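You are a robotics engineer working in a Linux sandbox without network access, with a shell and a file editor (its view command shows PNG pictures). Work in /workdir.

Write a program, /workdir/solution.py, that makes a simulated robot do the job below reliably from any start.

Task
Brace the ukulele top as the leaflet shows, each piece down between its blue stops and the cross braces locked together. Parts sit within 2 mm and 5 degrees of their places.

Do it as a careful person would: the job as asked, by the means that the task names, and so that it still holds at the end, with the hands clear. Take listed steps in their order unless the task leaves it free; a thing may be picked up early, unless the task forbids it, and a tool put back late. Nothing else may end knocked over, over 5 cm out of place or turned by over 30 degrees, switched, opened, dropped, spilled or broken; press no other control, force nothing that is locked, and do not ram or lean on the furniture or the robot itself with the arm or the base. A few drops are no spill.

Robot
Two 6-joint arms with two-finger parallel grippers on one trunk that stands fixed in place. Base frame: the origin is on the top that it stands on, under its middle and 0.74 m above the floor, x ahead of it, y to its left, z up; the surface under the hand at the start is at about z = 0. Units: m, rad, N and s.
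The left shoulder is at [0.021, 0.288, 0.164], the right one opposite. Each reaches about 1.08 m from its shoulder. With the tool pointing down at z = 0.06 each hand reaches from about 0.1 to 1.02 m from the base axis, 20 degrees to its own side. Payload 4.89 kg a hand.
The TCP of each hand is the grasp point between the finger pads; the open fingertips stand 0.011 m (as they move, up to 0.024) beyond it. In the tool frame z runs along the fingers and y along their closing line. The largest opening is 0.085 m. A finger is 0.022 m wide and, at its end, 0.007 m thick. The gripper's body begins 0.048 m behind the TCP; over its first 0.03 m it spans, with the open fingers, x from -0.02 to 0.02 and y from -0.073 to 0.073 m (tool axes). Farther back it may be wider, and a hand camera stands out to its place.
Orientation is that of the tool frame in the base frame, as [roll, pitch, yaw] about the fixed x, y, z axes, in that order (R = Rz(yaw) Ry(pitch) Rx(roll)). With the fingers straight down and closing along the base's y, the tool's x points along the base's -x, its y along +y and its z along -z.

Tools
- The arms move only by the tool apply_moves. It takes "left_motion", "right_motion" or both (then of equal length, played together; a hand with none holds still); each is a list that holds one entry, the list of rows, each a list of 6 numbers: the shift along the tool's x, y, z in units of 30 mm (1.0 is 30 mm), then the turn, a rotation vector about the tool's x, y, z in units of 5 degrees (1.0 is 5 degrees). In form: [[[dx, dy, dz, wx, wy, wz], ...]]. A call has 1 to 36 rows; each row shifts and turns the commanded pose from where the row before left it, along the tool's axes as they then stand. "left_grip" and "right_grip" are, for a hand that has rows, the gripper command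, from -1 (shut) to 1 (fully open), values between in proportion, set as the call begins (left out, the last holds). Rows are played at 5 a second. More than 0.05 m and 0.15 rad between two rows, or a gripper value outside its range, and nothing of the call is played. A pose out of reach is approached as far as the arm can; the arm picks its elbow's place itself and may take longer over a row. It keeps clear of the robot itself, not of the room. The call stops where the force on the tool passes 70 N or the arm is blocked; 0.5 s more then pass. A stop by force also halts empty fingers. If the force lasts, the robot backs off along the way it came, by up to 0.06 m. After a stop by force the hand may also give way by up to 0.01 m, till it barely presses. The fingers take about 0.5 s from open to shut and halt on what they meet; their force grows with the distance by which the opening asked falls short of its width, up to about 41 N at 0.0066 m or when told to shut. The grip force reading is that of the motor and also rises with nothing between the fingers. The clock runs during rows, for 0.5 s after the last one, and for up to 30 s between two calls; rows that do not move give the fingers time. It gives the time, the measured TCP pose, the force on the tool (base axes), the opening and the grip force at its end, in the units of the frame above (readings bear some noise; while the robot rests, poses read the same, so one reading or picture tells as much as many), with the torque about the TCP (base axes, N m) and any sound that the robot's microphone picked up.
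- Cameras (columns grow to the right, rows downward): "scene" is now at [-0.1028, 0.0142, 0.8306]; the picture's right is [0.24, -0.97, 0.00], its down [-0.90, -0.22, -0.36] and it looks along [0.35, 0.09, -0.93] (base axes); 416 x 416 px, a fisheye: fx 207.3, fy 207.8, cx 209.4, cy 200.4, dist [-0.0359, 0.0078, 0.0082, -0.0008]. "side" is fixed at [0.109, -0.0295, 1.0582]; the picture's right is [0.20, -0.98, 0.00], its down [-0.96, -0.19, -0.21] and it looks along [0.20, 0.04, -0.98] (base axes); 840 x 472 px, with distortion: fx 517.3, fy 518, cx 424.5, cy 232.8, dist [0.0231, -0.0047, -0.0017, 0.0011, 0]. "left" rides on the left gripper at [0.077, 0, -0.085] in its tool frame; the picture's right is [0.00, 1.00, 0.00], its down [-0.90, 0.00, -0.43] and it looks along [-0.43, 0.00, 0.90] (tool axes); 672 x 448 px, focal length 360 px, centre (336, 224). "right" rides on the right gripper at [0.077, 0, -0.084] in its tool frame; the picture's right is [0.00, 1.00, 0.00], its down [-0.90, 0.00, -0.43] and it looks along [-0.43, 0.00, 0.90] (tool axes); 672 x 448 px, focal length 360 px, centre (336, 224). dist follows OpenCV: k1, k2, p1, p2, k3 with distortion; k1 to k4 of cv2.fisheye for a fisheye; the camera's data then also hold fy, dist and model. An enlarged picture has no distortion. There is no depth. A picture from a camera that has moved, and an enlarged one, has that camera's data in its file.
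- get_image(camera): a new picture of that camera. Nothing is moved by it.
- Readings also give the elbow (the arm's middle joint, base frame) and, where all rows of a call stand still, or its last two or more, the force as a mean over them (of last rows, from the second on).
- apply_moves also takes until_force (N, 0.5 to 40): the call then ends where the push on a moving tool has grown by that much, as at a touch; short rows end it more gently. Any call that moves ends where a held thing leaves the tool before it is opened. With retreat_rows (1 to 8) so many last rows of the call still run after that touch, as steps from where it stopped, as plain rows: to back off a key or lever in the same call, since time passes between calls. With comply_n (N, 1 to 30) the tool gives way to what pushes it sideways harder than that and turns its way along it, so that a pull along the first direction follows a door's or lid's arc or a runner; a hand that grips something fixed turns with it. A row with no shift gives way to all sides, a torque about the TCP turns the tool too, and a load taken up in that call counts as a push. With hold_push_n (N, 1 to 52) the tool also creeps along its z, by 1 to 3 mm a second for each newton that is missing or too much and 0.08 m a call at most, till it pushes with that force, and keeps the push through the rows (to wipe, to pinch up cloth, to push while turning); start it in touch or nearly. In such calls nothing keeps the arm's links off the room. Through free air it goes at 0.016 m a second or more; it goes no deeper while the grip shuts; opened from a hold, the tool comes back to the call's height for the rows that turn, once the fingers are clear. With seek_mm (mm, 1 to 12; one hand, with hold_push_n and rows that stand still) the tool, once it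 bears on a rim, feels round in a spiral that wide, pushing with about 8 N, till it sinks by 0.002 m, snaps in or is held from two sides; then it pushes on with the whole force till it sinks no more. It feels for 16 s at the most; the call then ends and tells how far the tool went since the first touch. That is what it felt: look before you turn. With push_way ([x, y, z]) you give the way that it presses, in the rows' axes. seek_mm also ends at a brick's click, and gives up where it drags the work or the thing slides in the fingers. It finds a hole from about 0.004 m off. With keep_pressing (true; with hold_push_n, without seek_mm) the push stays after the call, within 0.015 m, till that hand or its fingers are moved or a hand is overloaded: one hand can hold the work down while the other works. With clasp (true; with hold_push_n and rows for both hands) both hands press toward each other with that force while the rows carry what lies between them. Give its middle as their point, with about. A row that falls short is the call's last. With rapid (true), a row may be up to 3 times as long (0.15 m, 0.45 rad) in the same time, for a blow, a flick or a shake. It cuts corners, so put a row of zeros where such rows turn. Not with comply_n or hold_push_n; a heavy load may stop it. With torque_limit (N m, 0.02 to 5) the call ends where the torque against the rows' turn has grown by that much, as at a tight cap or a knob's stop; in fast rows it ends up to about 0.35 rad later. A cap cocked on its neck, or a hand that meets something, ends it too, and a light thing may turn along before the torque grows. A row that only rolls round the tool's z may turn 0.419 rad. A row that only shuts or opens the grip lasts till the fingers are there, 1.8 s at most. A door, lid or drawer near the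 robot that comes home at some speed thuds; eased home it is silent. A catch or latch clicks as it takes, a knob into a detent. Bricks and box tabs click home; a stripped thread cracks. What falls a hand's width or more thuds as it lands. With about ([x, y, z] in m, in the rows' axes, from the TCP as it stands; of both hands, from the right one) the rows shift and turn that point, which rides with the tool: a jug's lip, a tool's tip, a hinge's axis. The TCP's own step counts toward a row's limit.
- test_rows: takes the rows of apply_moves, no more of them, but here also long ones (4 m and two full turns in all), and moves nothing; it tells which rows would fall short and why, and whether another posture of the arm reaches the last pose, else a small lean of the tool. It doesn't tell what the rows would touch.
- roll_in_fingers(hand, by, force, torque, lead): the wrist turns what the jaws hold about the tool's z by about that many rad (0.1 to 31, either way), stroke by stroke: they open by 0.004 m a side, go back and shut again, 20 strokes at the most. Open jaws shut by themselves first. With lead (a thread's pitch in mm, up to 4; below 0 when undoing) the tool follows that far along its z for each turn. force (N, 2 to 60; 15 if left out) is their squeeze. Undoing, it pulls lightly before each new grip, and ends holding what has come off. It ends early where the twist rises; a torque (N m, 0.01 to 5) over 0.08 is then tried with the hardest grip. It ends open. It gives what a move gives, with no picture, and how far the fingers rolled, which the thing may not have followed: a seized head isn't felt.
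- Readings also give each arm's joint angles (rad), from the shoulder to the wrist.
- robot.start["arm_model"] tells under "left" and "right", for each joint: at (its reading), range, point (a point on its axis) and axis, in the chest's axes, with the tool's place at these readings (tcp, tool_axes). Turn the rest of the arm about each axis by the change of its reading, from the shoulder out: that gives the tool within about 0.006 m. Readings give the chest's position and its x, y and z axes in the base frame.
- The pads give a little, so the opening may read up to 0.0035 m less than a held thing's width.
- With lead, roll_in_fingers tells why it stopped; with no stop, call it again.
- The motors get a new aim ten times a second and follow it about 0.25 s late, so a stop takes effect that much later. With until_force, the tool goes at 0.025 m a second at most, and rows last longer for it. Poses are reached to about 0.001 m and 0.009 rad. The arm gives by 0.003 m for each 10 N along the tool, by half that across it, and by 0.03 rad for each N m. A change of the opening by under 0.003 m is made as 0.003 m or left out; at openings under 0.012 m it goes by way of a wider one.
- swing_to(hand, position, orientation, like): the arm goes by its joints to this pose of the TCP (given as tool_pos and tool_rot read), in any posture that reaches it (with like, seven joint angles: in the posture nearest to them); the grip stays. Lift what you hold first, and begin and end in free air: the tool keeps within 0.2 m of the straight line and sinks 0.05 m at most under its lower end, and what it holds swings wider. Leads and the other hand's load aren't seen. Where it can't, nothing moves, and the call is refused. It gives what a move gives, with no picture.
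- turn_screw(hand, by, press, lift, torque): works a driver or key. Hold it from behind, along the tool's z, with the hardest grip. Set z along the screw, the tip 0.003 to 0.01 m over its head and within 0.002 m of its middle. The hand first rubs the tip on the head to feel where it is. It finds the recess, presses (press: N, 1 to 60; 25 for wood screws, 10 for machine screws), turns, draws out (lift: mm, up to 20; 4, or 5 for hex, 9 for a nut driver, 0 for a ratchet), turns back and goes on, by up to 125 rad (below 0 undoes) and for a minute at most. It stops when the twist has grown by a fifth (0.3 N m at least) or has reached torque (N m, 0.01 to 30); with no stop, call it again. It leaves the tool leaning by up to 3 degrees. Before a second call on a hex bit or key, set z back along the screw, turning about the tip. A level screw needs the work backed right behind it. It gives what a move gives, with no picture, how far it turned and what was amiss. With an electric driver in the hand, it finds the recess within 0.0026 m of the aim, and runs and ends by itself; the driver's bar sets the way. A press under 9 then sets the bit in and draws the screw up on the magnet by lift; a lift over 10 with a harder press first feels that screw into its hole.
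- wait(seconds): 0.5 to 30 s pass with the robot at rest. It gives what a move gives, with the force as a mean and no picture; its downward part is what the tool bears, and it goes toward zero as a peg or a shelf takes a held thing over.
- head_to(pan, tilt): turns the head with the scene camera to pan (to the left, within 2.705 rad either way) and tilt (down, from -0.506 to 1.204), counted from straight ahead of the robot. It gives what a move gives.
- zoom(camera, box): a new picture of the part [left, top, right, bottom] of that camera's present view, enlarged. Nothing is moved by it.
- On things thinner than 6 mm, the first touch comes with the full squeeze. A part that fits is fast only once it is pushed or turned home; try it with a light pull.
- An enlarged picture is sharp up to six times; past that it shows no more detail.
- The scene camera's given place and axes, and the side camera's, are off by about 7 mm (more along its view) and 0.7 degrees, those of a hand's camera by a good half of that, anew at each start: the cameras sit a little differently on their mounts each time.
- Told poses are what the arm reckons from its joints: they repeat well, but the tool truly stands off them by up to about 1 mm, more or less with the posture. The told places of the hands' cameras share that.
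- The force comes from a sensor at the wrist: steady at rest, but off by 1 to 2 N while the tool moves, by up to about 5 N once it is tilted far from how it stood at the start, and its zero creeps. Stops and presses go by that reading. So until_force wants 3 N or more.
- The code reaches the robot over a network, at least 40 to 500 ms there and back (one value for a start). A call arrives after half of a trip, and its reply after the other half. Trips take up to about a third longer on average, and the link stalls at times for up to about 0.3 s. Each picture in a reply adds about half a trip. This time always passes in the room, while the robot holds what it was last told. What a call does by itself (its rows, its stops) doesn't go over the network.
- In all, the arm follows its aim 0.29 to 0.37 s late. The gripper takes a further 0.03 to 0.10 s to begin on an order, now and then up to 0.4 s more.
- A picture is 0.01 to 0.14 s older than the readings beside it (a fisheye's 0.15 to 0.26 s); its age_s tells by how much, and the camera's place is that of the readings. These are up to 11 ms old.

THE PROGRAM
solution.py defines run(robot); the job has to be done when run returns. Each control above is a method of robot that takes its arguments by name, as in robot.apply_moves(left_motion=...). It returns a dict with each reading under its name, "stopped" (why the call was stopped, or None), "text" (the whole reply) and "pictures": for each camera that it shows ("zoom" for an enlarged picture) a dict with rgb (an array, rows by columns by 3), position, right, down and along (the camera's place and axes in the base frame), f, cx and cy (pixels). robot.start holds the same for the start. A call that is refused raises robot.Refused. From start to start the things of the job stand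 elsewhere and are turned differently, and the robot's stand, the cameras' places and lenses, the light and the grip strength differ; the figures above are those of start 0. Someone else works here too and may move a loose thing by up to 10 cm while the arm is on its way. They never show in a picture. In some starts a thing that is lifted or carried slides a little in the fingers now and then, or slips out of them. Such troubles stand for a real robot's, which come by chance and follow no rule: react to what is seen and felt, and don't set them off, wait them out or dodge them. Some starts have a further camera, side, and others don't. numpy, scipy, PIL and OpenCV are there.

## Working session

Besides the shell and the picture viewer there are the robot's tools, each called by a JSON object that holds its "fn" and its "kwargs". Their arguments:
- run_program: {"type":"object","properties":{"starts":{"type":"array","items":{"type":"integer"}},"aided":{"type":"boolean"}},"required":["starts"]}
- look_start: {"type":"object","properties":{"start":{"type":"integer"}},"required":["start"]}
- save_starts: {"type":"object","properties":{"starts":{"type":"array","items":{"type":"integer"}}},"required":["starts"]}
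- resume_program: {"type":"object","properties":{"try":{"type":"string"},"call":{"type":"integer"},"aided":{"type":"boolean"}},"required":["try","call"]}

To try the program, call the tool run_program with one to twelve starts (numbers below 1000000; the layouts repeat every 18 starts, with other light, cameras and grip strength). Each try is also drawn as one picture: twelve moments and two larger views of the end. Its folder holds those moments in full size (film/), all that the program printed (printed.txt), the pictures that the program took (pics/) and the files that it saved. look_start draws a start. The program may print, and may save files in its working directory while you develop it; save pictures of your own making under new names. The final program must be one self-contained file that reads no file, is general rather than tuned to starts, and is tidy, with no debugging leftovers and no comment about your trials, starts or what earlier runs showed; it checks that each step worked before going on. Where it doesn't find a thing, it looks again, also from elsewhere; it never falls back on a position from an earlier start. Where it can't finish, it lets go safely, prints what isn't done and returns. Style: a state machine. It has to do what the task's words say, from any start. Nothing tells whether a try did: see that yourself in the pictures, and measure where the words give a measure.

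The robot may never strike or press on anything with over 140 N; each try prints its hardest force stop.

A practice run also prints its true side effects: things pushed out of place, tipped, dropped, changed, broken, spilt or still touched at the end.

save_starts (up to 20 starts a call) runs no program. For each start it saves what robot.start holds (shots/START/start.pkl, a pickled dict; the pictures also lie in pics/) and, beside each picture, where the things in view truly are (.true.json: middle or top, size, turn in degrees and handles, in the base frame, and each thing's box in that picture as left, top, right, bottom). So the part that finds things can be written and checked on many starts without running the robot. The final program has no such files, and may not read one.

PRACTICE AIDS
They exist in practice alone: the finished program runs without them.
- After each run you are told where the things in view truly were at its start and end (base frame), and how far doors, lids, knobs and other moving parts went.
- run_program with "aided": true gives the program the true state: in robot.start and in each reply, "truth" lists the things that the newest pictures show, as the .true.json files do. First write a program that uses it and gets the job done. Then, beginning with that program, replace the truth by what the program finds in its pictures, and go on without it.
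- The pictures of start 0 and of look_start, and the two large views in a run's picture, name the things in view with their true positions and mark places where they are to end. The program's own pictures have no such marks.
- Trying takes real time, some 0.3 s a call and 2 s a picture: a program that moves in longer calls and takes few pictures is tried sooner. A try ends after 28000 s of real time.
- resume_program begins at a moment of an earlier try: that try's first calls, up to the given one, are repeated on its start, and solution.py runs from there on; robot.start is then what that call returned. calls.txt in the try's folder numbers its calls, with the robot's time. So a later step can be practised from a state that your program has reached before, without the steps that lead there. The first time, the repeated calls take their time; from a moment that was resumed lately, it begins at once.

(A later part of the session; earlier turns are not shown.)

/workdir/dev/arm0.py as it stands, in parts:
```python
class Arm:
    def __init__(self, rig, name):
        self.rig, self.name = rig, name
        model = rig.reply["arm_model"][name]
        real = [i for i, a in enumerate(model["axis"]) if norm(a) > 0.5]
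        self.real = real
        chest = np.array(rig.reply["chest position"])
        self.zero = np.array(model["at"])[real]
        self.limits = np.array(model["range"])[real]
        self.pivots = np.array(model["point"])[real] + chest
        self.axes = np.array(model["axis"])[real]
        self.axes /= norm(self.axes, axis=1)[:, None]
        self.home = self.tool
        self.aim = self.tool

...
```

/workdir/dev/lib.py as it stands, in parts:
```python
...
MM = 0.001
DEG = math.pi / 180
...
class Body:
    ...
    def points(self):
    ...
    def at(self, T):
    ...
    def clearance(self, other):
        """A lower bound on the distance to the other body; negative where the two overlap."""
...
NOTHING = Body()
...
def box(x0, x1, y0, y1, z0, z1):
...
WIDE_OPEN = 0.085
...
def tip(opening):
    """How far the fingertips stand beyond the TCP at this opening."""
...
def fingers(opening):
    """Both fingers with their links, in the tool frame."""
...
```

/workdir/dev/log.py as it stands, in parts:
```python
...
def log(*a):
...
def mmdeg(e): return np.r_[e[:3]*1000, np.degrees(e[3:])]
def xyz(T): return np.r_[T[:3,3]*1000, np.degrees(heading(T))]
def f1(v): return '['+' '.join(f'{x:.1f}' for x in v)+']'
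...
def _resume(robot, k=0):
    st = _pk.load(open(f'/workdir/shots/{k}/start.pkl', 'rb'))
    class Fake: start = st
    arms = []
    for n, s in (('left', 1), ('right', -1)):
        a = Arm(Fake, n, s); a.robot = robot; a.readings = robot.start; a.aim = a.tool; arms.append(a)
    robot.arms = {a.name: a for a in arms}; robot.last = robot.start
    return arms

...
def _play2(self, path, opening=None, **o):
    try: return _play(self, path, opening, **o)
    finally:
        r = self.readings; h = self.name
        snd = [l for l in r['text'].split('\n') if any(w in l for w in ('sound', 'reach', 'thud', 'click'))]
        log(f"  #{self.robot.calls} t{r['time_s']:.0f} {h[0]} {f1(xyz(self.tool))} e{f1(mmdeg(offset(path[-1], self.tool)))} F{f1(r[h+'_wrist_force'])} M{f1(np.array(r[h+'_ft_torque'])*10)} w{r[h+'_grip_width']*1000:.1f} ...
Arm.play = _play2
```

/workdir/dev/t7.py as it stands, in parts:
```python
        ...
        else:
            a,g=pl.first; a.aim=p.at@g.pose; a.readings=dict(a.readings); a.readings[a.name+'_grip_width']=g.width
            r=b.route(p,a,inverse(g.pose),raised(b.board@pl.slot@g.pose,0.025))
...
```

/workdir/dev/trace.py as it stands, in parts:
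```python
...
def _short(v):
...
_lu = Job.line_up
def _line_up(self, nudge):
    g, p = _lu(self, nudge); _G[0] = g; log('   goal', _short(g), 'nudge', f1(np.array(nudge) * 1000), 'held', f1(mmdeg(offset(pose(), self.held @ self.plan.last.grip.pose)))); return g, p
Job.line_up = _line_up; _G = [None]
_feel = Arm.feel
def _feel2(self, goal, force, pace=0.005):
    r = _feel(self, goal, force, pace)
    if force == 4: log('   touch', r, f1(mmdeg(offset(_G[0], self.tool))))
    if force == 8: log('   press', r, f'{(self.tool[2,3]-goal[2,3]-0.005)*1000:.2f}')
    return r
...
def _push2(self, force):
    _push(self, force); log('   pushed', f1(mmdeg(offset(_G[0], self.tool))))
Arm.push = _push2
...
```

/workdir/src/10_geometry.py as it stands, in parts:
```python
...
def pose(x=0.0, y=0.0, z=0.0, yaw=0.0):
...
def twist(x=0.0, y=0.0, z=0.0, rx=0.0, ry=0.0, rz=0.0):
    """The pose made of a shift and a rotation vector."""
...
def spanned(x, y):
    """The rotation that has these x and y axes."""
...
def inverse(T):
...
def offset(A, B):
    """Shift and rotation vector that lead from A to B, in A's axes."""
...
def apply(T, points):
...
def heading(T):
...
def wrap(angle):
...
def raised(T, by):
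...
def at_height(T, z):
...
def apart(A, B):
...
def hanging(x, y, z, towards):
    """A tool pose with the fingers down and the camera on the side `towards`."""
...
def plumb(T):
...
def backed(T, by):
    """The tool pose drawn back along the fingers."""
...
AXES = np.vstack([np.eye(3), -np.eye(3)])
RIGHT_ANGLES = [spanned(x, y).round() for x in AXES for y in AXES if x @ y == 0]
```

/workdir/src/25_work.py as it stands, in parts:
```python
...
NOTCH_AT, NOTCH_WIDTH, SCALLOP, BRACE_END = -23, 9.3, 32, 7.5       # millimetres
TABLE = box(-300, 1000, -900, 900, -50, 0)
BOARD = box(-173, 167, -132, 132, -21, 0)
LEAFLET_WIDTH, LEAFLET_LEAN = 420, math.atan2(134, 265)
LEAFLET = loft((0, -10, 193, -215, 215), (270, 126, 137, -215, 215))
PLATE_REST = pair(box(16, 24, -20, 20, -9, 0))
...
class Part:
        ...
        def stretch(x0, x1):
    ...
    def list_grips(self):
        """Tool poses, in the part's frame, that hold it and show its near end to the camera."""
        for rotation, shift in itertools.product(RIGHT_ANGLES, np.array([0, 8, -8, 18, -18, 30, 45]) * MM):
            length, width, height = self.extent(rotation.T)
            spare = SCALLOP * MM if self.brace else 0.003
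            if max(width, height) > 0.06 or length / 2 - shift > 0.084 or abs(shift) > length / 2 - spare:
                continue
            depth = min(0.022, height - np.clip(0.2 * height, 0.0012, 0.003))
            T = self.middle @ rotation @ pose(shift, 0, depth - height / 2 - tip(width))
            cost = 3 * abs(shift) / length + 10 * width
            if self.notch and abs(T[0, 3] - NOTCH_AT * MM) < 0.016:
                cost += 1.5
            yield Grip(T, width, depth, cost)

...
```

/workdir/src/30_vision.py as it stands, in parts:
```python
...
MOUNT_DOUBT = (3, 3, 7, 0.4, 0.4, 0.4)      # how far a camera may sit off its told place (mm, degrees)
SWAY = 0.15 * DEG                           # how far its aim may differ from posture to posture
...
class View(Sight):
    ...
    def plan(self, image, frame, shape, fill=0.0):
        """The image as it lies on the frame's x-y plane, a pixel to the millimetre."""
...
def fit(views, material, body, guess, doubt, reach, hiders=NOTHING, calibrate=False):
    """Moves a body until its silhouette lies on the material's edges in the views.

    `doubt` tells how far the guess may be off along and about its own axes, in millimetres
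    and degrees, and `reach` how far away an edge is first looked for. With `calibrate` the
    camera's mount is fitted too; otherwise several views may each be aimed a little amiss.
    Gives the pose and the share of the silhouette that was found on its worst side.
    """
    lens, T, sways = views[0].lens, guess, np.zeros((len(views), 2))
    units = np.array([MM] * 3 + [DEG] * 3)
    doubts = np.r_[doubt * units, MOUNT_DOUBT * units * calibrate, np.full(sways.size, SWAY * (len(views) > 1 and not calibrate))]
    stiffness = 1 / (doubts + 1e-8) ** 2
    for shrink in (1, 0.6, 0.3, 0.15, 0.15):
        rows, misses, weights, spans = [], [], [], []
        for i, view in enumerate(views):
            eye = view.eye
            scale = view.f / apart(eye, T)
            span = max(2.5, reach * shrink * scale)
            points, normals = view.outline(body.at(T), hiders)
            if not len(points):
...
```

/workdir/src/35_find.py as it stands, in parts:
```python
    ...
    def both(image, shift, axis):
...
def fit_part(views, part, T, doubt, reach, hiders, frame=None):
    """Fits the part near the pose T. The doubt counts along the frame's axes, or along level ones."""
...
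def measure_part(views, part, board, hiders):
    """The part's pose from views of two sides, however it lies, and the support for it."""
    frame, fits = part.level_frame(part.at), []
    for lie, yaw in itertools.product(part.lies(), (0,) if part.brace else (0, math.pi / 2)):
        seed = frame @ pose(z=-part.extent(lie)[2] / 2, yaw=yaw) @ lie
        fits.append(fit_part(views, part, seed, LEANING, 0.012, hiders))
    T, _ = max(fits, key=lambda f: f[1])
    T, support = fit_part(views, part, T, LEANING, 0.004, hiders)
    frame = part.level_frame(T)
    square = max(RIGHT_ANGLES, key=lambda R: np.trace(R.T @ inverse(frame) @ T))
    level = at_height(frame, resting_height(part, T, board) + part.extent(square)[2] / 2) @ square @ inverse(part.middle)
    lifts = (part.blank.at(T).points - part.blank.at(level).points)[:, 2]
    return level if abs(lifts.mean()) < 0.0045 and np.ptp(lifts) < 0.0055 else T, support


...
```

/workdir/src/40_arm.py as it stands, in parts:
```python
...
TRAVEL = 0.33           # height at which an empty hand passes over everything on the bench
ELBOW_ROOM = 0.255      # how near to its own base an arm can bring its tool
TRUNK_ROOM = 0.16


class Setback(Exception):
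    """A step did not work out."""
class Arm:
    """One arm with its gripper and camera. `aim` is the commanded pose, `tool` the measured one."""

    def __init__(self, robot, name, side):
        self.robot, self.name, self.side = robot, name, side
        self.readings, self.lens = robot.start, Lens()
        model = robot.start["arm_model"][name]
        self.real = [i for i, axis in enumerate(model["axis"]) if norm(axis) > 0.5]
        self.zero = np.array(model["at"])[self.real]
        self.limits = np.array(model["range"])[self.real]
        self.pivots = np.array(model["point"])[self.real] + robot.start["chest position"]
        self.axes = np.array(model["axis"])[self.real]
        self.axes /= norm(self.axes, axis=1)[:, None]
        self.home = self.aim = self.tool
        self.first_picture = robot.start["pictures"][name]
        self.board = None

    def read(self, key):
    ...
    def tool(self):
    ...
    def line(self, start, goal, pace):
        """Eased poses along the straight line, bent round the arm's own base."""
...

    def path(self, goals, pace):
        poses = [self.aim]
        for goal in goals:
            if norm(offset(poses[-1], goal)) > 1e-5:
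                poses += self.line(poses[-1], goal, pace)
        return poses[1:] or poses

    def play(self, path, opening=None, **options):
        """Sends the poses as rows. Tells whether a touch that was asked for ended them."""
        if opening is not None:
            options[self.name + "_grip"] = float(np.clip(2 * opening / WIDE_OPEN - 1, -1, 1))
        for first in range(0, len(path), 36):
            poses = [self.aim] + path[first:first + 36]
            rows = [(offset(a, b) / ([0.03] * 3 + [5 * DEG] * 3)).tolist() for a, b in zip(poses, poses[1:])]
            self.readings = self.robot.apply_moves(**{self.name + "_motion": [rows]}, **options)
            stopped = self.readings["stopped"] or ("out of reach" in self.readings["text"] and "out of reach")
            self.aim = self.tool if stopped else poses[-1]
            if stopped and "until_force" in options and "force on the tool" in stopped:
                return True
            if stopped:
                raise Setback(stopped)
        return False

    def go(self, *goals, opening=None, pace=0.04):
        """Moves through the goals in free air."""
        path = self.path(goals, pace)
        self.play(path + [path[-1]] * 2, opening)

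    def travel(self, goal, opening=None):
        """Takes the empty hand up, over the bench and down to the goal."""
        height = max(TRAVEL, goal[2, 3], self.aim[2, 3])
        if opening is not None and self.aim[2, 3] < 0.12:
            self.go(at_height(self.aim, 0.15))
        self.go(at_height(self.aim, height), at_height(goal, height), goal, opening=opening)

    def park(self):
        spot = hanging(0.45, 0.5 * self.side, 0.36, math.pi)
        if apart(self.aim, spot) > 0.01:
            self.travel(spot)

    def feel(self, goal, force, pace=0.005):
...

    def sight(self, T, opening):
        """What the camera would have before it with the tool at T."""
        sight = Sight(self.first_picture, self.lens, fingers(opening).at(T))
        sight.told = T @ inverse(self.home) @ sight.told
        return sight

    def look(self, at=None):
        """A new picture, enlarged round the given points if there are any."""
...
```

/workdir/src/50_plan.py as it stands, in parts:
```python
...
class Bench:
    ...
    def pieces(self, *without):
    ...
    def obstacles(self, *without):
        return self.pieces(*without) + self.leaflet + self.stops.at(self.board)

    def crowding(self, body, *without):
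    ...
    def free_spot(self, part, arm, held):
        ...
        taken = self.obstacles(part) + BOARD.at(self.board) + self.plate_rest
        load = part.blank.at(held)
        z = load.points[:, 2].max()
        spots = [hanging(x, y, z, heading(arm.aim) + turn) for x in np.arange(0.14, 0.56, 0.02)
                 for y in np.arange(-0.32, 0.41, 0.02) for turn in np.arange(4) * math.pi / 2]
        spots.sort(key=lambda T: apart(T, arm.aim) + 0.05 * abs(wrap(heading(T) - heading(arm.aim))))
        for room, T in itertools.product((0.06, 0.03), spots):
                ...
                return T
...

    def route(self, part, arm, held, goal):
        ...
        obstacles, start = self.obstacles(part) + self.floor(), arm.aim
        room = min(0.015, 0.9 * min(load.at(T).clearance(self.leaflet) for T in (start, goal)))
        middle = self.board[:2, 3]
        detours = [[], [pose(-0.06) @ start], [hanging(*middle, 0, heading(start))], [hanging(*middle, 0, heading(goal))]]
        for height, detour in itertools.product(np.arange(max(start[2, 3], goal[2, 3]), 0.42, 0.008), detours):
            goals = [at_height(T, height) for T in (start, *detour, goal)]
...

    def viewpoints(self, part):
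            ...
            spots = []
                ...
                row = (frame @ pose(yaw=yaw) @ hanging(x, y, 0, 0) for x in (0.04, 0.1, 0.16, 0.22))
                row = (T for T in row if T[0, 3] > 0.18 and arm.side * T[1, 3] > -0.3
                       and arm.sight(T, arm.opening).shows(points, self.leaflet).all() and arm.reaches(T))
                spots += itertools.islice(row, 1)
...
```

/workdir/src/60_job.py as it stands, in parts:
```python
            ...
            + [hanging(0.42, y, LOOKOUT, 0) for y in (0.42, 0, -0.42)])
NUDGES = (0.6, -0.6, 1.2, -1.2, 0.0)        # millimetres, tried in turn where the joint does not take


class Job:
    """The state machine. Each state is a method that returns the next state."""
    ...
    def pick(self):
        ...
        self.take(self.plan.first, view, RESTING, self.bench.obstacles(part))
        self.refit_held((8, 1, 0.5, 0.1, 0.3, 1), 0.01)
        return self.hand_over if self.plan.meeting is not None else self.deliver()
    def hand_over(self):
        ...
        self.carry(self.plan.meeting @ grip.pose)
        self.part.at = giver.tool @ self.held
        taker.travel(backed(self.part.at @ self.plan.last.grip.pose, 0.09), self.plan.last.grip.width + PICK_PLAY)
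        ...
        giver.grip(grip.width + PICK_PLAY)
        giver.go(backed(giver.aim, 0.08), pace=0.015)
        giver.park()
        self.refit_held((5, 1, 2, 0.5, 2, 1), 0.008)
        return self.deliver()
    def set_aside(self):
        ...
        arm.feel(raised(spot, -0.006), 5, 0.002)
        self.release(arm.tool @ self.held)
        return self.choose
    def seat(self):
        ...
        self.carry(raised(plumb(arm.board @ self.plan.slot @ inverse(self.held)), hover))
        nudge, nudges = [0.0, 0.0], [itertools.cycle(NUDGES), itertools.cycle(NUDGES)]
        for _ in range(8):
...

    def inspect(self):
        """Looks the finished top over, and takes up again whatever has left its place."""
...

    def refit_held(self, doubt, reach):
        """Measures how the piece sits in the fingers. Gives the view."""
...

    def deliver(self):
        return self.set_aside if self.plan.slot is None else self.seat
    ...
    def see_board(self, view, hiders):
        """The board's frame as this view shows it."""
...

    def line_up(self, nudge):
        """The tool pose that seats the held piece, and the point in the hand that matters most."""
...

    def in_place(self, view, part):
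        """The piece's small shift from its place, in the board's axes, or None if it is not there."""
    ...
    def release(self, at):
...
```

View /workdir/view/a.png

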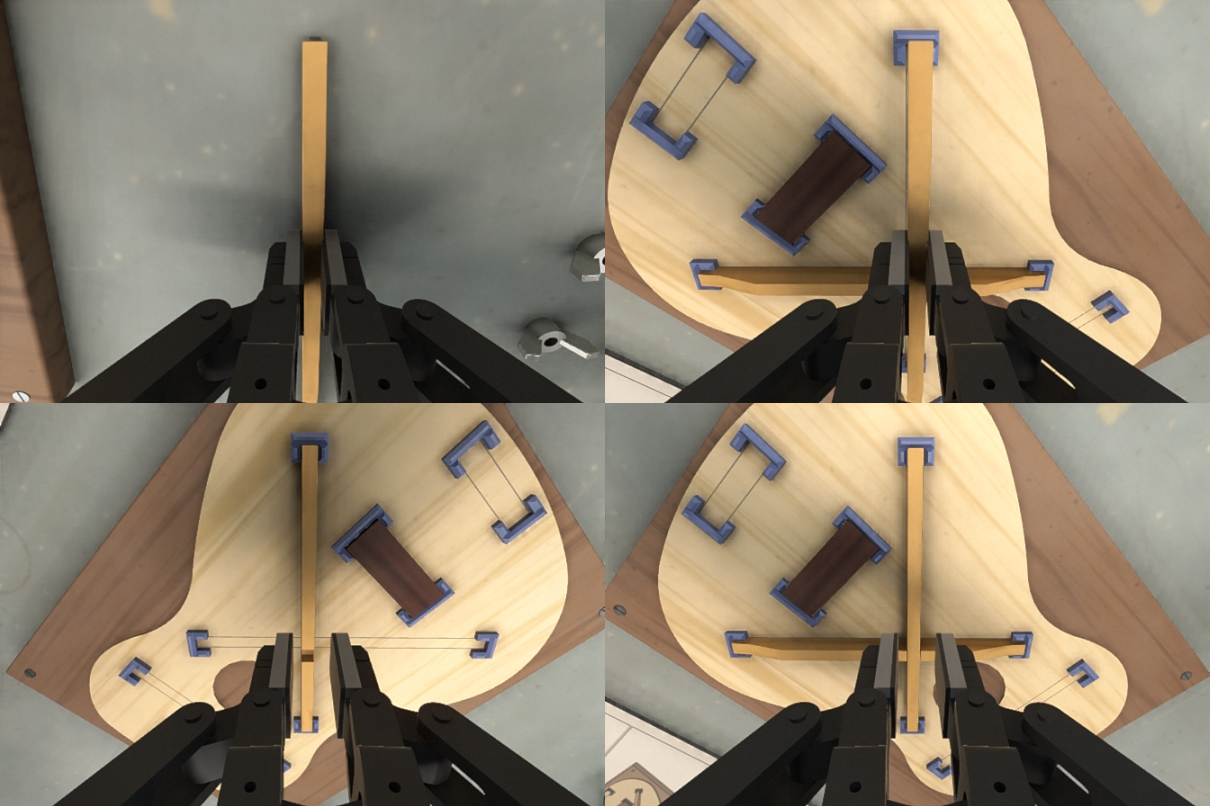

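```bash
cd /workdir && cp -r src dev/src_015 && python3 - <<'EOF'
import re
def sub(f, a, b, n=1):
    s = open(f).read(); assert s.count(a) >= 1, (f, a)
    if n == 1: assert s.count(a) == 1, (f, a, s.count(a))
    open(f, 'w').write(s.replace(a, b))
W, V, A, P, J, G = ('src/' + n for n in ('25_work.py', '30_vision.py', '40_arm.py', '50_plan.py', '60_job.py', '10_geometry.py'))
sub(G, '''RIGHT_ANGLES = [spanned(x, y).round() for x in AXES for y in AXES if x @ y == 0]
''', '''RIGHT_ANGLES = [spanned(x, y).round() for x in AXES for y in AXES if x @ y == 0]


def squared(T):
    """The turn by right angles that comes nearest to the pose's."""
    return max(RIGHT_ANGLES, key=lambda R: np.trace(R.T @ T))
''')
sub('src/35_find.py', "square = max(RIGHT_ANGLES, key=lambda R: np.trace(R.T @ inverse(frame) @ T))", "square = squared(inverse(frame) @ T)")
sub(W, '''BOARD = box(-173, 167, -132, 132, -21, 0)
''', '''BOARD = box(-173, 167, -132, 132, -21, 0)
WALL = box(-1200, 1200, 425, 700, -50, 900)     # behind the bench, in the board's frame
''')
sub(W, '''        for rotation, shift in itertools.product(RIGHT_ANGLES, np.array([0, 8, -8, 18, -18, 30, 45]) * MM):
''', '''        shifts = np.array([0, 8, -8, 18, -18, 30, 45]) * MM
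        for rotation, shift, lean in itertools.product(RIGHT_ANGLES, shifts, (0, 0.3, -0.3)):
''')
sub(W, '''            T = self.middle @ rotation @ pose(shift, 0, depth - height / 2 - tip(width))
            cost = 3 * abs(shift) / length + 10 * width
''', '''            tips = twist(shift, 0, depth - height / 2 - 0.011 * abs(lean), ry=lean)
            T = backed(self.middle @ rotation @ tips, tip(width))
            cost = 3 * abs(shift) / length + 10 * width + 10 * abs(lean)
''')
sub(V, '''    doubts = np.r_[doubt * units, MOUNT_DOUBT * units * calibrate, np.full(sways.size, SWAY * (len(views) > 1 and not calibrate))]
''', '''    swaying = not calibrate and apart(views[0].told, views[-1].told) > 0.01
    doubts = np.r_[doubt * units, MOUNT_DOUBT * units * calibrate, np.full(sways.size, SWAY * swaying)]
''')
sub(V, "otherwise several views may each be aimed a little amiss.", "otherwise views from several places may each be aimed a little amiss.")

# ---- arm
sub(A, '''TRUNK_ROOM = 0.16
''', '''TRUNK_ROOM = 0.16
WALL_ROOM = 0.12        # how far from the wall the hand may turn freely
''')
sub(A, '''"""One arm with its gripper and camera. `aim` is the commanded pose, `tool` the measured one."""''', '''"""One arm with its gripper and camera. `board` is the board's frame as this arm finds it."""''')
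sub(A, "self.home = self.aim = self.tool", "self.home = self.tool")
s = open(A).read()
i, j = s.index('    def path(self'), s.index('    def sight(self')
s = s[:i] + '''    def path(self, goals, pace):
        poses = [self.tool]
        for goal in goals:
            if norm(offset(poses[-1], goal)) > 1e-5:
                poses += self.line(poses[-1], goal, pace)
        return poses[1:] or poses

    def play(self, path, opening=None, **options):
        """Sends the poses as rows. Tells whether a touch that was asked for ended them."""
        if opening is not None:
            options[self.name + "_grip"] = float(np.clip(2 * opening / WIDE_OPEN - 1, -1, 1))
        rows = [(offset(a, b) / ([0.03] * 3 + [5 * DEG] * 3)).tolist() for a, b in zip([self.tool] + path, path)]
        for first in range(0, len(rows), 36):
            self.readings = self.robot.apply_moves(**{self.name + "_motion": [rows[first:first + 36]]}, **options)
            stopped = self.readings["stopped"] or ("out of reach" in self.readings["text"] and "out of reach")
            if stopped and "until_force" in options and "force on the tool" in stopped:
                return True
            if stopped:
                raise Setback(stopped)
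        return False

    def go(self, *goals, opening=None, pace=0.04):
        """Moves through the goals in free air."""
        path = self.path(goals, pace)
        self.play(path + [path[-1]] * 2, opening)

    def off_wall(self, T):
        """The pose, drawn back from the wall if it is too near for the hand to turn."""
        if self.board is None:
            return T
        lack = apply(inverse(self.board), T[:3, 3])[1] + WALL_ROOM - WALL.points[:, 1].min()
        return pose(*-max(0, lack) * self.board[:3, 1]) @ T

    def travel(self, goal, opening=None):
        """Takes the empty hand up, over the bench and down to the goal."""
        if opening is not None and self.tool[2, 3] < 0.12:
            self.go(at_height(self.tool, 0.15))
        start, end = (at_height(T, max(TRAVEL, goal[2, 3], self.tool[2, 3])) for T in (self.tool, goal))
        self.go(start, self.off_wall(start), self.off_wall(end), end, goal, opening=opening)

    def park(self):
        spot = hanging(0.45, 0.5 * self.side, 0.36, math.pi)
        if apart(self.tool, spot) > 0.01:
            self.travel(spot)

    def feel(self, goal, force, pace=0.005):
        """Moves slowly towards the goal. Tells whether something was touched on the way."""
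        return self.play(self.path([goal], pace), until_force=force)

    def settle(self, goal, point):
        """Brings the tool over the goal, above all this point of its frame.

        The arm leaves out very small steps, so each correction rides on a short lift.
        """
        for _ in range(5):
            turn = wrap(heading(goal) - heading(self.tool))
            miss = (apply(goal, point) - apply(self.tool, point))[:2]
            if norm(miss) < 0.00035 and abs(turn) < 0.4 * DEG:
                return
            pivot = pose(*apply(self.tool, point))
            aim = pose(*miss) @ pivot @ pose(yaw=turn * (abs(turn) > 0.35 * DEG)) @ inverse(pivot) @ self.tool
            self.go(raised(aim, 0.004), aim, pace=0.004)

    def push(self, force):
        """Presses down while giving way sideways, then takes the load off again."""
        self.play([self.tool] * 8, hold_push_n=force, comply_n=1)
        self.play([raised(self.tool, 0.3 * MM * max(0, self.read("wrist_force")[2] - 1))] * 2)

    def grip(self, opening):
        self.play([self.tool] * 3, opening)

''' + s[j:]
open(A, 'w').write(s)

# ---- plan
s = open(P).read().replace('arm.aim', 'arm.tool'); open(P, 'w').write(s)
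sub(P, '''        return self.pieces(*without) + self.leaflet + self.stops.at(self.board)
''', '''        return self.pieces(*without) + self.leaflet + (self.stops + WALL).at(self.board)
''')
sub(P, '''        load = part.blank.at(held)
        z = load.points[:, 2].max()
        spots = [hanging(x, y, z, heading(arm.tool) + turn) for x in np.arange(0.14, 0.56, 0.02)
                 for y in np.arange(-0.32, 0.41, 0.02) for turn in np.arange(4) * math.pi / 2]
''', '''        lean = squared(held) @ inverse(pose(*-held[:3, 3]) @ held)
        load = part.blank.at(held)
        z = load.at(lean).points[:, 2].max()
        spots = [hanging(x, y, z, heading(arm.tool) + turn) @ lean for x in np.arange(0.14, 0.56, 0.02)
                 for y in np.arange(-0.32, 0.41, 0.02) for turn in np.arange(4) * math.pi / 2]
''')
sub(P, '''        room = min(0.015, 0.9 * min(load.at(T).clearance(self.leaflet) for T in (start, goal)))
        middle = self.board[:2, 3]
        detours = [[], [pose(-0.06) @ start], [hanging(*middle, 0, heading(start))], [hanging(*middle, 0, heading(goal))]]
''', '''        tall = self.leaflet + WALL.at(self.board)
        room = min(0.015, 0.9 * min(load.at(T).clearance(tall) for T in (start, goal)))
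        detours = [[], [pose(-0.06) @ start]] + [[pose(*(self.board - T)[:2, 3]) @ T] for T in (start, goal)]
''')
sub(P, '''arm.side * T[1, 3] > -0.3
''', '''arm.side * T[1, 3] > -0.3 and apart(T, arm.off_wall(T)) == 0
''')

# ---- job
s = open(J).read().replace('arm.aim', 'arm.tool').replace('giver.aim', 'giver.tool'); open(J, 'w').write(s)
sub(J, '''NUDGES = (0.6, -0.6, 1.2, -1.2, 0.0)        # millimetres, tried in turn where the joint does not take
''', '''

def joint_shift(stalls):
    """The shift at which the upper cross brace most likely drops into the lower one.

    `stalls` lists the shifts at which it stuck, each with its height then. It sticks half-way
    down if it is off along one of the braces, and on top if it is off along both.
    """
    shifts = np.array(list(itertools.product(np.arange(-10, 11) * 0.2 * MM, repeat=2)))

    def clears(shift):
        return 1 / (1 + np.exp((abs(shifts - shift).T / MM - (NOTCH_WIDTH - 8) / 2) / 0.15))

    belief = np.exp(-0.5 * (norm(shifts, axis=1) / 0.0007) ** 2)
    for shift, height in stalls:
        x, y = clears(shift)
        belief *= 0.02 + ((1 - x) * (1 - y) if height > 0.013 else x + y - 2 * x * y)
    return max(shifts, key=lambda shift: belief @ clears(shift).prod(0))
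''')
s = open(J).read()
i, j = s.index('        nudge, nudges = '), s.index('    def inspect(self')
s = s[:i] + '''        stalls = []
        for _ in range(8):
            goal, point = self.line_up()
            shift = (arm.board @ part.place)[:2, :2] @ joint_shift(stalls)
            arm.go(pose(*shift, hover - 0.012) @ goal, pace=0.005)
            arm.settle(pose(*shift) @ goal, point)
            if not arm.feel(at_height(arm.tool, goal[2, 3] - 0.007), 4, 0.0015):
                raise Setback("it did not touch down")
            miss = (apply(arm.tool, point) - apply(goal, point)) @ (arm.board @ part.place)[:3, :3]
            if part.notch == "down" and miss[2] > 0.0055:
                stalls.append((miss[:2], miss[2]))
            elif miss[2] < 0.011:
                arm.push(10)
                if arm.tool[2, 3] - goal[2, 3] < 0.0035:
                    self.release(arm.board @ self.plan.slot)
                    return self.check
            arm.go(at_height(arm.tool, goal[2, 3] + hover), pace=0.005)
        raise Setback("it does not go down between its stops")

    def check(self):
        """Presses on the piece to feel that it is down, and sees that it lies between its stops."""
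        arm, part = self.arm, self.part
        part.at, lookout, opening = arm.board @ part.place, arm.tool, arm.opening
        for x in (-0.2, 0.2) if part.brace else (0,):
            top = hanging(*apply(part.at, part.size * (x, 0, 1)) + (0, 0, tip(0.0)), heading(lookout))
            arm.go(raised(top, 0.025), opening=0.0)
            if not arm.feel(raised(top, -0.005), 8, 0.002) or abs(arm.tool[2, 3] - top[2, 3]) > 0.0015:
                raise Setback("it is not down")
            arm.go(raised(arm.tool, 0.025))
        arm.go(lookout, opening=opening)
        part.miss = self.in_place(arm.look(), part)
        if part.miss is None:
            raise Setback("it does not lie between its stops")
        part.done = True
        return self.choose

''' + s[j:]
i, j = s.index('    def refit_held('), s.index('    def deliver(')
s = s[:i] + '''    def refit_held(self, views, doubt, reach):
        """Measures how the piece sits in the fingers."""
        arm = self.arm
        tips = arm.tool @ pose(z=tip(arm.opening) - 0.005)
        T, support = fit_part(views, self.part, arm.tool @ self.held, doubt, reach, NOTHING, tips)
        if support < 0.4:
            raise Setback("it does not sit right in the fingers")
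        self.held, self.part.at = inverse(arm.tool) @ T, T

''' + s[j:]
i, j = s.index('    def line_up('), s.index('    def in_place(')
s = s[:i] + '''    def line_up(self):
        """The tool pose that seats the held piece, and the point in the hand that matters most."""
        arm, part, slot = self.arm, self.part, self.plan.slot
        view = arm.look()
        self.refit_held([view], (0.7, 0.7, 2, 0.5, 1, 1), 0.006)
        if part.brace:
            end = part.blank.at(self.held).points[:, 0].max()
            stretches = [box(-12, 12, -8, 8, 5, 25).at(arm.tool @ pose(x)) for x in (end - 0.008, 0.022)]
            self.refit_held([arm.look(stretch.points) for stretch in stretches], (1, 1, 4, 0.5, 3, 1), 0.002)
        board = at_height(self.see_board(view, self.bench.pieces()), arm.board[2, 3])
        if part.notch == "down":
            board = board @ pose(*next(other.miss for other in self.parts if other.notch == "up"))
        anchor = apply(part.place, np.array([NOTCH_AT * MM if part.notch else 0, 0, 0]))
        goal = plumb(board @ slot @ inverse(self.held))
        point = apply(self.held @ inverse(slot), anchor)
        return pose(*apply(board, anchor) - apply(goal, point)) @ goal, point

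''' + s[j:]
s = s.replace("self.refit_held((8, 1, 0.5, 0.1, 0.3, 1), 0.01)", "self.refit_held([arm.look()], (8, 1, 0.5, 0.1, 0.3, 1), 0.01)")
s = s.replace("self.refit_held((5, 1, 2, 0.5, 2, 1), 0.008)", "self.refit_held([taker.look()], (5, 1, 2, 0.5, 2, 1), 0.008)")
open(J, 'w').write(s)

# ---- dev trace
T = 'dev/trace.py'
sub(T, '''def _line_up(self, nudge):
    g, p = _lu(self, nudge); _G[0] = g; log('   goal', _short(g), 'nudge', f1(np.array(nudge) * 1000), 'held', f1(mmdeg(offset(pose(), self.held @ self.plan.last.grip.pose)))); return g, p
Job.line_up = _line_up; _G = [None]''', '''def _line_up(self):
    g, p = _lu(self); _G[:] = g, p, self; log('   goal', _short(g), 'held', f1(mmdeg(offset(pose(), self.held @ self.plan.last.grip.pose))))
    _pk.dump({'held': self.held, 'goal': g, 'point': p, 'slot': self.plan.slot, 'part': self.part.name, 'grip': self.plan.last.grip.pose}, open(f'g{_N[0]:03d}.pkl', 'wb')); return g, p
Job.line_up = _line_up; _G = []
def _miss(a):
    g, p, j = _G; return f1((apply(a.tool, p) - apply(g, p)) @ (a.board @ j.part.place)[:3, :3] * 1000) + f' yaw {math.degrees(wrap(heading(a.tool) - heading(g))):.1f}'
''')
sub(T, "log('   touch', r, f1(mmdeg(offset(_G[0], self.tool))))", "log('   touch', _G[2].part.name, r, _miss(self))")
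sub(T, "log('   pushed', f1(mmdeg(offset(_G[0], self.tool))))", "log('   pushed', _G[2].part.name, _miss(self))")
sub('dev/log.py', "*[x[:150] for x in snd])", "*[x[:150] for x in snd])\n        if norm(r[h+'_wrist_force']) > 14 and 'hold_push_n' not in o: log('!! FORCE', self.robot.calls, h, f1(xyz(self.tool)), f1(r[h+'_wrist_force']))")
sub('dev/log.py', "a.aim = a.tool; ", "")
sub('dev/t7.py', "a.aim=p.at@g.pose; a.readings=dict(a.readings);", "a.readings=dict(a.readings); T=p.at@g.pose; a.readings[a.name+'_tool_pos']=T[:3,3]; a.readings[a.name+'_tool_rot']=Rotation.from_matrix(T[:3,:3]).as_euler('xyz');")
EOF
grep -n "aim" src/*.py; python3 dev/mk.py dev/log.py dev/trace.py && python3 dev/t7.py 2>&1 | cut -c1-330
```

```text
src/30_vision.py:10:SWAY = 0.15 * DEG                           # how far its aim may differ from posture to posture
src/30_vision.py:134:    camera's mount is fitted too; otherwise views from several places may each be aimed a little amiss.
src/40_arm.py:162:            aim = pose(*miss) @ pivot @ pose(yaw=turn * (abs(turn) > 0.35 * DEG)) @ inverse(pivot) @ self.tool
src/40_arm.py:163:            self.go(raised(aim, 0.004), aim, pace=0.004)
0 [0.32 0.02]: | bri l42 l 0.5 x0 w24 h46 | low r21 r 1.2 x18 w8 h46 | upp r32 l 4.0 x-45 w8 h54 | str r31 r 0.6 x0 w8 h54v | end l42 l 0.3 x0 w14 h54 | nec l21 r 3.0 x0 w28 h46 2.8
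1 [0.37 0.12]: | bri l42 l 0.5 x0 w24 h46 | low r42 r 0.6 x18 w8 h46 | upp r42 r 0.8 x18 w8 h54 | str r31 r 0.6 x0 w8 h54 | end l42 l 0.3 x0 w14 h54 | nec l42 l 1.4 x0 w44 h46 2.7
2 [0.32 0.12]: | bri l42 l 0.4 x0 w24 h46 | low r31 r 0.5 x18 w8 h46 | upp r44 r 0.8 x18 w8 h54 | str r31 r 0.6 x0 w8 h54 | end l42 l 0.4 x0 w14 h46 | nec l32 r 3.8 x0 w28 h46 2.8
3 [0.37 0.07]: | bri NONE [10.77  2.53 24.  ] picks20 slot0.118 | low r42 r 0.6 x18 w8 h46 | upp r42 r 0.5 x18 w8 h54 | str r31 r 0.7 x0 w8 h54 | end l42 l 0.3 x0 w14 h54 | nec l44 l 0.4 x0 w28 h46 3.3
4 [0.37 0.07]: | bri l42 l 0.4 x0 w24 h46 | low r42 r 0.6 x18 w8 h46 | upp r42 r 0.8 x18 w8 h54 | str r42 r 0.5 x0 w8 h54v | end l42 l 0.3 x0 w14 h54 | nec l44 r 2.9 x0 w28 h46 3.3
5 [0.37 0.07]: | bri NONE [-0.62  2.53 24.  ] picks0 slot0.109 | low r42 r 0.6 x18 w8 h46 | upp r42 r 0.7 x18 w8 h54 | str r42 r 0.6 x0 w8 h54v | end l42 l 0.4 x0 w14 h54 | nec l22 l 0.4 x0 w28 h54 2.9
6 [0.37 0.07]: | bri NONE [ 1.61  2.53 24.  ] picks0 slot0.132 | low r42 r 0.6 x18 w8 h46 | upp r42 r 0.8 x18 w8 h54 | str r31 r 0.7 x0 w8 h54 | end l42 l 0.4 x0 w14 h54 | nec l44 l 0.3 x0 w28 h46 3.3
7 [0.37 0.02]: | bri l42 l 0.4 x0 w24 h46 | low r42 r 0.6 x18 w8 h46 | upp r42 r 0.8 x18 w8 h54 | str r31 r 0.6 x0 w8 h70v | end l42 l 0.4 x0 w14 h54 | nec l31 l 1.0 x8 w28 h46 4.8
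8 [0.37 0.02]: | bri l42 l 0.4 x0 w24 h46 | low r42 r 0.9 x-45 w8 h46 | upp r42 r 0.8 x18 w8 h54 | str r31 r 0.7 x0 w8 h54 | end l44 l 0.3 x0 w14 h54 | nec l21 r 2.8 x0 w28 h46 3.1
9 [0.37 0.07]: | bri l42 l 0.4 x0 w24 h46 | low r42 r 0.6 x18 w8 h46 | upp r42 r 0.8 x18 w8 h54 | str r42 r 0.5 x0 w8 h46v | end l42 l 0.4 x0 w14 h54 | nec l42 l 0.3 x0 w28 h46 3.0
10 [0.32 0.12]: | bri l42 r 2.9 x0 w24 h46 | low r31 r 0.6 x18 w8 h46 | upp r31 r 0.7 x18 w8 h54 | str r42 r 0.5 x0 w8 h54v | end l42 l 0.4 x0 w14 h54 | nec l42 l 0.5 x0 w44 h46 3.0
11 [0.37 0.07]: | bri l42 l 0.4 x0 w24 h46 | low r42 r 2.2 x18 w8 h46 | upp r42 l 3.8 x18 w8 h54 | str r42 r 0.5 x0 w8 h54 | end l42 l 0.4 x0 w14 h54 | nec l42 l 0.5 x0 w28 h46 3.1
12 [0.37 0.12]: | bri l42 l 0.5 x0 w24 h46 | low r42 r 0.8 x18 w8 h46 | upp r42 r 0.8 x18 w8 h54 | str r44 r 0.6 x0 w8 h54v | end l42 l 0.3 x0 w14 h54 | nec l42 l 0.6 x0 w44 h46 3.7
13 [0.37 0.12]: | bri l42 l 0.4 x0 w24 h46 | low r31 r 0.6 x18 w8 h46 | upp r42 l 4.4 x18 w8 h54 | str r42 r 0.5 x0 w8 h54 | end l42 l 0.4 x0 w14 h54 | nec l42 l 0.4 x0 w28 h46 4.1
14 [0.37 0.12]: | bri l42 l 0.5 x0 w24 h46 | low r31 r 0.6 x18 w8 h46 | upp r42 r 0.8 x18 w8 h54 | str r31 r 0.7 x0 w8 h54 | end l42 l 0.3 x0 w14 h54 | nec l31 l 0.4 x0 w28 h46 3.7
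15 [0.37 0.02]: | bri l42 r 3.5 x0 w24 h46 | low r22 r 0.6 x18 w8 h46 | upp r42 r 0.8 x18 w8 h54 | str r44 r 0.6 x0 w8 h54 | end l42 l 0.3 x0 w14 h54 | nec l42 l 0.3 x0 w28 h46 3.3
16 [0.37 0.02]: | bri l42 l 0.5 x0 w24 h46 | low NONE [ 32.66 -11.97   8.  ] picks0 slot0.017 | upp r42 l 3.2 x18 w8 h54 | str r31 r 0.7 x0 w8 h54 | end l42 l 0.3 x0 w14 h54 | nec l44 l 0.4 x0 w28 h46 3.1
17 [0.37 0.12]: | bri l42 l 0.4 x0 w24 h46 | low r42 r 0.6 x18 w8 h46 | upp r42 r 0.5 x18 w8 h54 | str r42 r 0.6 x0 w8 h54 | end l42 l 0.4 x0 w14 h54 | nec l42 r 2.0 x0 w28 h46 2.8
```

{"fn": "run_program", "kwargs": {"starts": [1,3,2], "aided": true}}

```text
start 1: the program ran to its end; ended at 541 s after 216 calls; force stops 0; side effects: none; picture: runs/017_start1/film.png
truly, at the start (base frame, m): lower cross brace middle [0.379, -0.112, 0.008], turned 5.0 degrees; upper cross brace middle [0.332, -0.168, 0.008], turned 10.0 degrees; straight brace middle [0.535, -0.162, 0.008], turned 98.0 degrees; bridge plate middle [0.353, 0.387, 0.012], turned -73.0 degrees; ukulele neck block middle [0.602, 0.281, 0.026], turned -23.0 degrees; ukulele end block middle [0.533, 0.339, 0.029], turned -110.0 degrees; leaflet middle [0.684, 0.02, 0.133], turned -86.0 degrees; wing nut middle [0.418, -0.29, 0.009], turned -54.0 degrees; wing nut middle [0.368, -0.29, 0.009], turned -66.0 degrees; bridge plate rest middle [0.353, 0.387, 0.005], turned -73.0 degrees; wing nut middle [0.318, -0.29, 0.009], turned -78.0 degrees; wing nut middle [0.268, -0.29, 0.009], turned -90.0 degrees
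truly, at the end (base frame, m): lower cross brace middle [0.384, 0.099, 0.029], turned -45.0 degrees; upper cross brace middle [0.352, 0.099, 0.029], turned -135.0 degrees; straight brace middle [0.368, 0.218, 0.028], turned 180.0 degrees; bridge plate middle [0.368, 0.042, 0.023], turned 180.0 degrees; ukulele neck block middle [0.368, 0.26, 0.047], turned 0.0 degrees; ukulele end block middle [0.368, -0.026, 0.05], turned -180.0 degrees; truss rod middle [0.465, -0.52, 0.017], turned -90.0 degrees; drilled fretboard middle [0.528, -0.52, 0.015], turned -90.0 degrees; fretboard rest middle [0.503, -0.52, 0.006], turned -90.0 degrees; bridge plate rest middle [0.353, 0.387, 0.005], turned -73.0 degrees; leaflet middle [0.692, -0.68, 0.133], turned -90.0 degrees; scrap tray middle [0.253, 0.57, 0.015], turned -90.0 degrees; wing nut middle [0.418, -0.29, 0.009], turned -54.0 degrees; wing nut middle [0.368, -0.29, 0.009], turned -66.0 degrees; leaflet middle [0.447, 0.82, 0.133], turned -90.0 degrees; wing nut middle [0.318, -0.29, 0.009], turned -78.0 degrees
The top is braced.

start 3: the program ran to its end; ended at 680 s after 267 calls; force stops 0; side effects: none; picture: runs/017_start3/film.png
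truly, at the start (base frame, m): lower cross brace middle [0.39, -0.148, 0.008], turned -6.0 degrees; upper cross brace middle [0.334, -0.24, 0.008], turned -159.0 degrees; straight brace middle [0.485, -0.249, 0.008], turned -86.0 degrees; bridge plate middle [0.373, 0.319, 0.012], turned -78.0 degrees; ukulele neck block middle [0.304, 0.305, 0.026], turned -58.0 degrees; ukulele end block middle [0.458, 0.312, 0.029], turned -102.0 degrees; leaflet middle [0.665, 0.026, 0.133], turned -94.0 degrees; wing nut middle [0.418, -0.34, 0.009], turned -54.0 degrees; bridge plate rest middle [0.373, 0.319, 0.005], turned -78.0 degrees; wing nut middle [0.368, -0.34, 0.009], turned -66.0 degrees; wing nut middle [0.318, -0.34, 0.009], turned -78.0 degrees; drilled fretboard middle [0.528, -0.57, 0.015], turned -90.0 degrees; wing nut middle [0.268, -0.34, 0.009], turned -90.0 degrees
truly, at the end (base frame, m): lower cross brace middle [0.385, 0.049, 0.029], turned -45.0 degrees; upper cross brace middle [0.351, 0.049, 0.029], turned -135.0 degrees; straight brace middle [0.368, 0.168, 0.028], turned 0.0 degrees; bridge plate middle [0.368, -0.008, 0.023], turned 0.0 degrees; ukulele neck block middle [0.368, 0.21, 0.047], turned 0.0 degrees; ukulele end block middle [0.368, -0.076, 0.05], turned 179.0 degrees; truss rod middle [0.465, -0.57, 0.017], turned -90.0 degrees; drilled fretboard middle [0.528, -0.57, 0.015], turned -90.0 degrees; fretboard rest middle [0.503, -0.57, 0.006], turned -90.0 degrees; leaflet middle [0.447, 0.77, 0.133], turned -90.0 degrees; wing nut middle [0.418, -0.34, 0.009], turned -54.0 degrees; wing nut middle [0.368, -0.34, 0.009], turned -66.0 degrees; bridge plate rest middle [0.386, 0.322, 0.005], turned -71.0 degrees; scrap tray middle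 [0.253, 0.52, 0.015], turned -90.0 degrees; wing nut middle [0.318, -0.34, 0.009], turned -78.0 degrees; wing nut middle [0.268, -0.34, 0.009], turned -90.0 degrees
bridge plate, pick: the fingers did not shut on it
end block, set_aside: out of reach
straight brace, pick: it is not where it was seen
The top is braced.

start 2: the program ran to its end; ended at 1158 s after 362 calls; force stops 0; side effects: none; picture: runs/017_start2/film.png
truly, at the start (base frame, m): lower cross brace middle [0.202, -0.083, 0.008], turned -17.0 degrees; upper cross brace middle [0.256, -0.165, 0.008], turned -17.0 degrees; straight brace middle [0.383, -0.142, 0.008], turned -81.0 degrees; bridge plate middle [0.38, 0.383, 0.012], turned -108.0 degrees; ukulele neck block middle [0.262, 0.446, 0.026], turned 69.0 degrees; ukulele end block middle [0.499, 0.358, 0.029], turned -129.0 degrees; bridge plate rest middle [0.38, 0.383, 0.005], turned -108.0 degrees; leaflet middle [0.601, 0.089, 0.133], turned -93.0 degrees; wing nut middle [0.368, -0.29, 0.009], turned -54.0 degrees; wing nut middle [0.318, -0.29, 0.009], turned -66.0 degrees; leaflet middle [0.397, 0.82, 0.133], turned -90.0 degrees; scrap tray middle [0.203, 0.57, 0.015], turned -90.0 degrees; wing nut middle [0.268, -0.29, 0.009], turned -78.0 degrees
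truly, at the end (base frame, m): lower cross brace middle [0.334, 0.1, 0.029], turned -45.0 degrees; upper cross brace middle [0.302, 0.1, 0.029], turned -135.0 degrees; straight brace middle [0.318, 0.218, 0.028], turned 0.0 degrees; bridge plate middle [0.318, 0.042, 0.023], turned 180.0 degrees; ukulele neck block middle [0.262, 0.446, 0.026], turned 69.0 degrees; ukulele end block middle [0.318, -0.026, 0.05], turned -180.0 degrees; truss rod middle [0.415, -0.52, 0.017], turned -90.0 degrees; drilled fretboard middle [0.478, -0.52, 0.015], turned -90.0 degrees; fretboard rest middle [0.453, -0.52, 0.006], turned -90.0 degrees; bridge plate rest middle [0.38, 0.383, 0.005], turned -108.0 degrees; leaflet middle [0.642, -0.68, 0.133], turned -90.0 degrees; wing nut middle [0.368, -0.29, 0.009], turned -54.0 degrees; leaflet middle [0.397, 0.82, 0.133], turned -90.0 degrees; scrap tray middle [0.203, 0.57, 0.015], turned -90.0 degrees; wing nut middle [0.318, -0.29, 0.009], turned -66.0 degrees
lower cross brace, study: it is not where it was seen
straight brace, seat: stopped in row 29 (right hand): the held thing left the tool; the commanded pose is now the measured one
neck block, pick: out of reach
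neck block, pick: out of reach
neck block, pick: out of reach
neck block, pick: out of reach
neck block, pick: out of reach
neck block, pick: out of reach
neck block, pick: out of reach
neck block, pick: out of reach
Not in place: neck block
```

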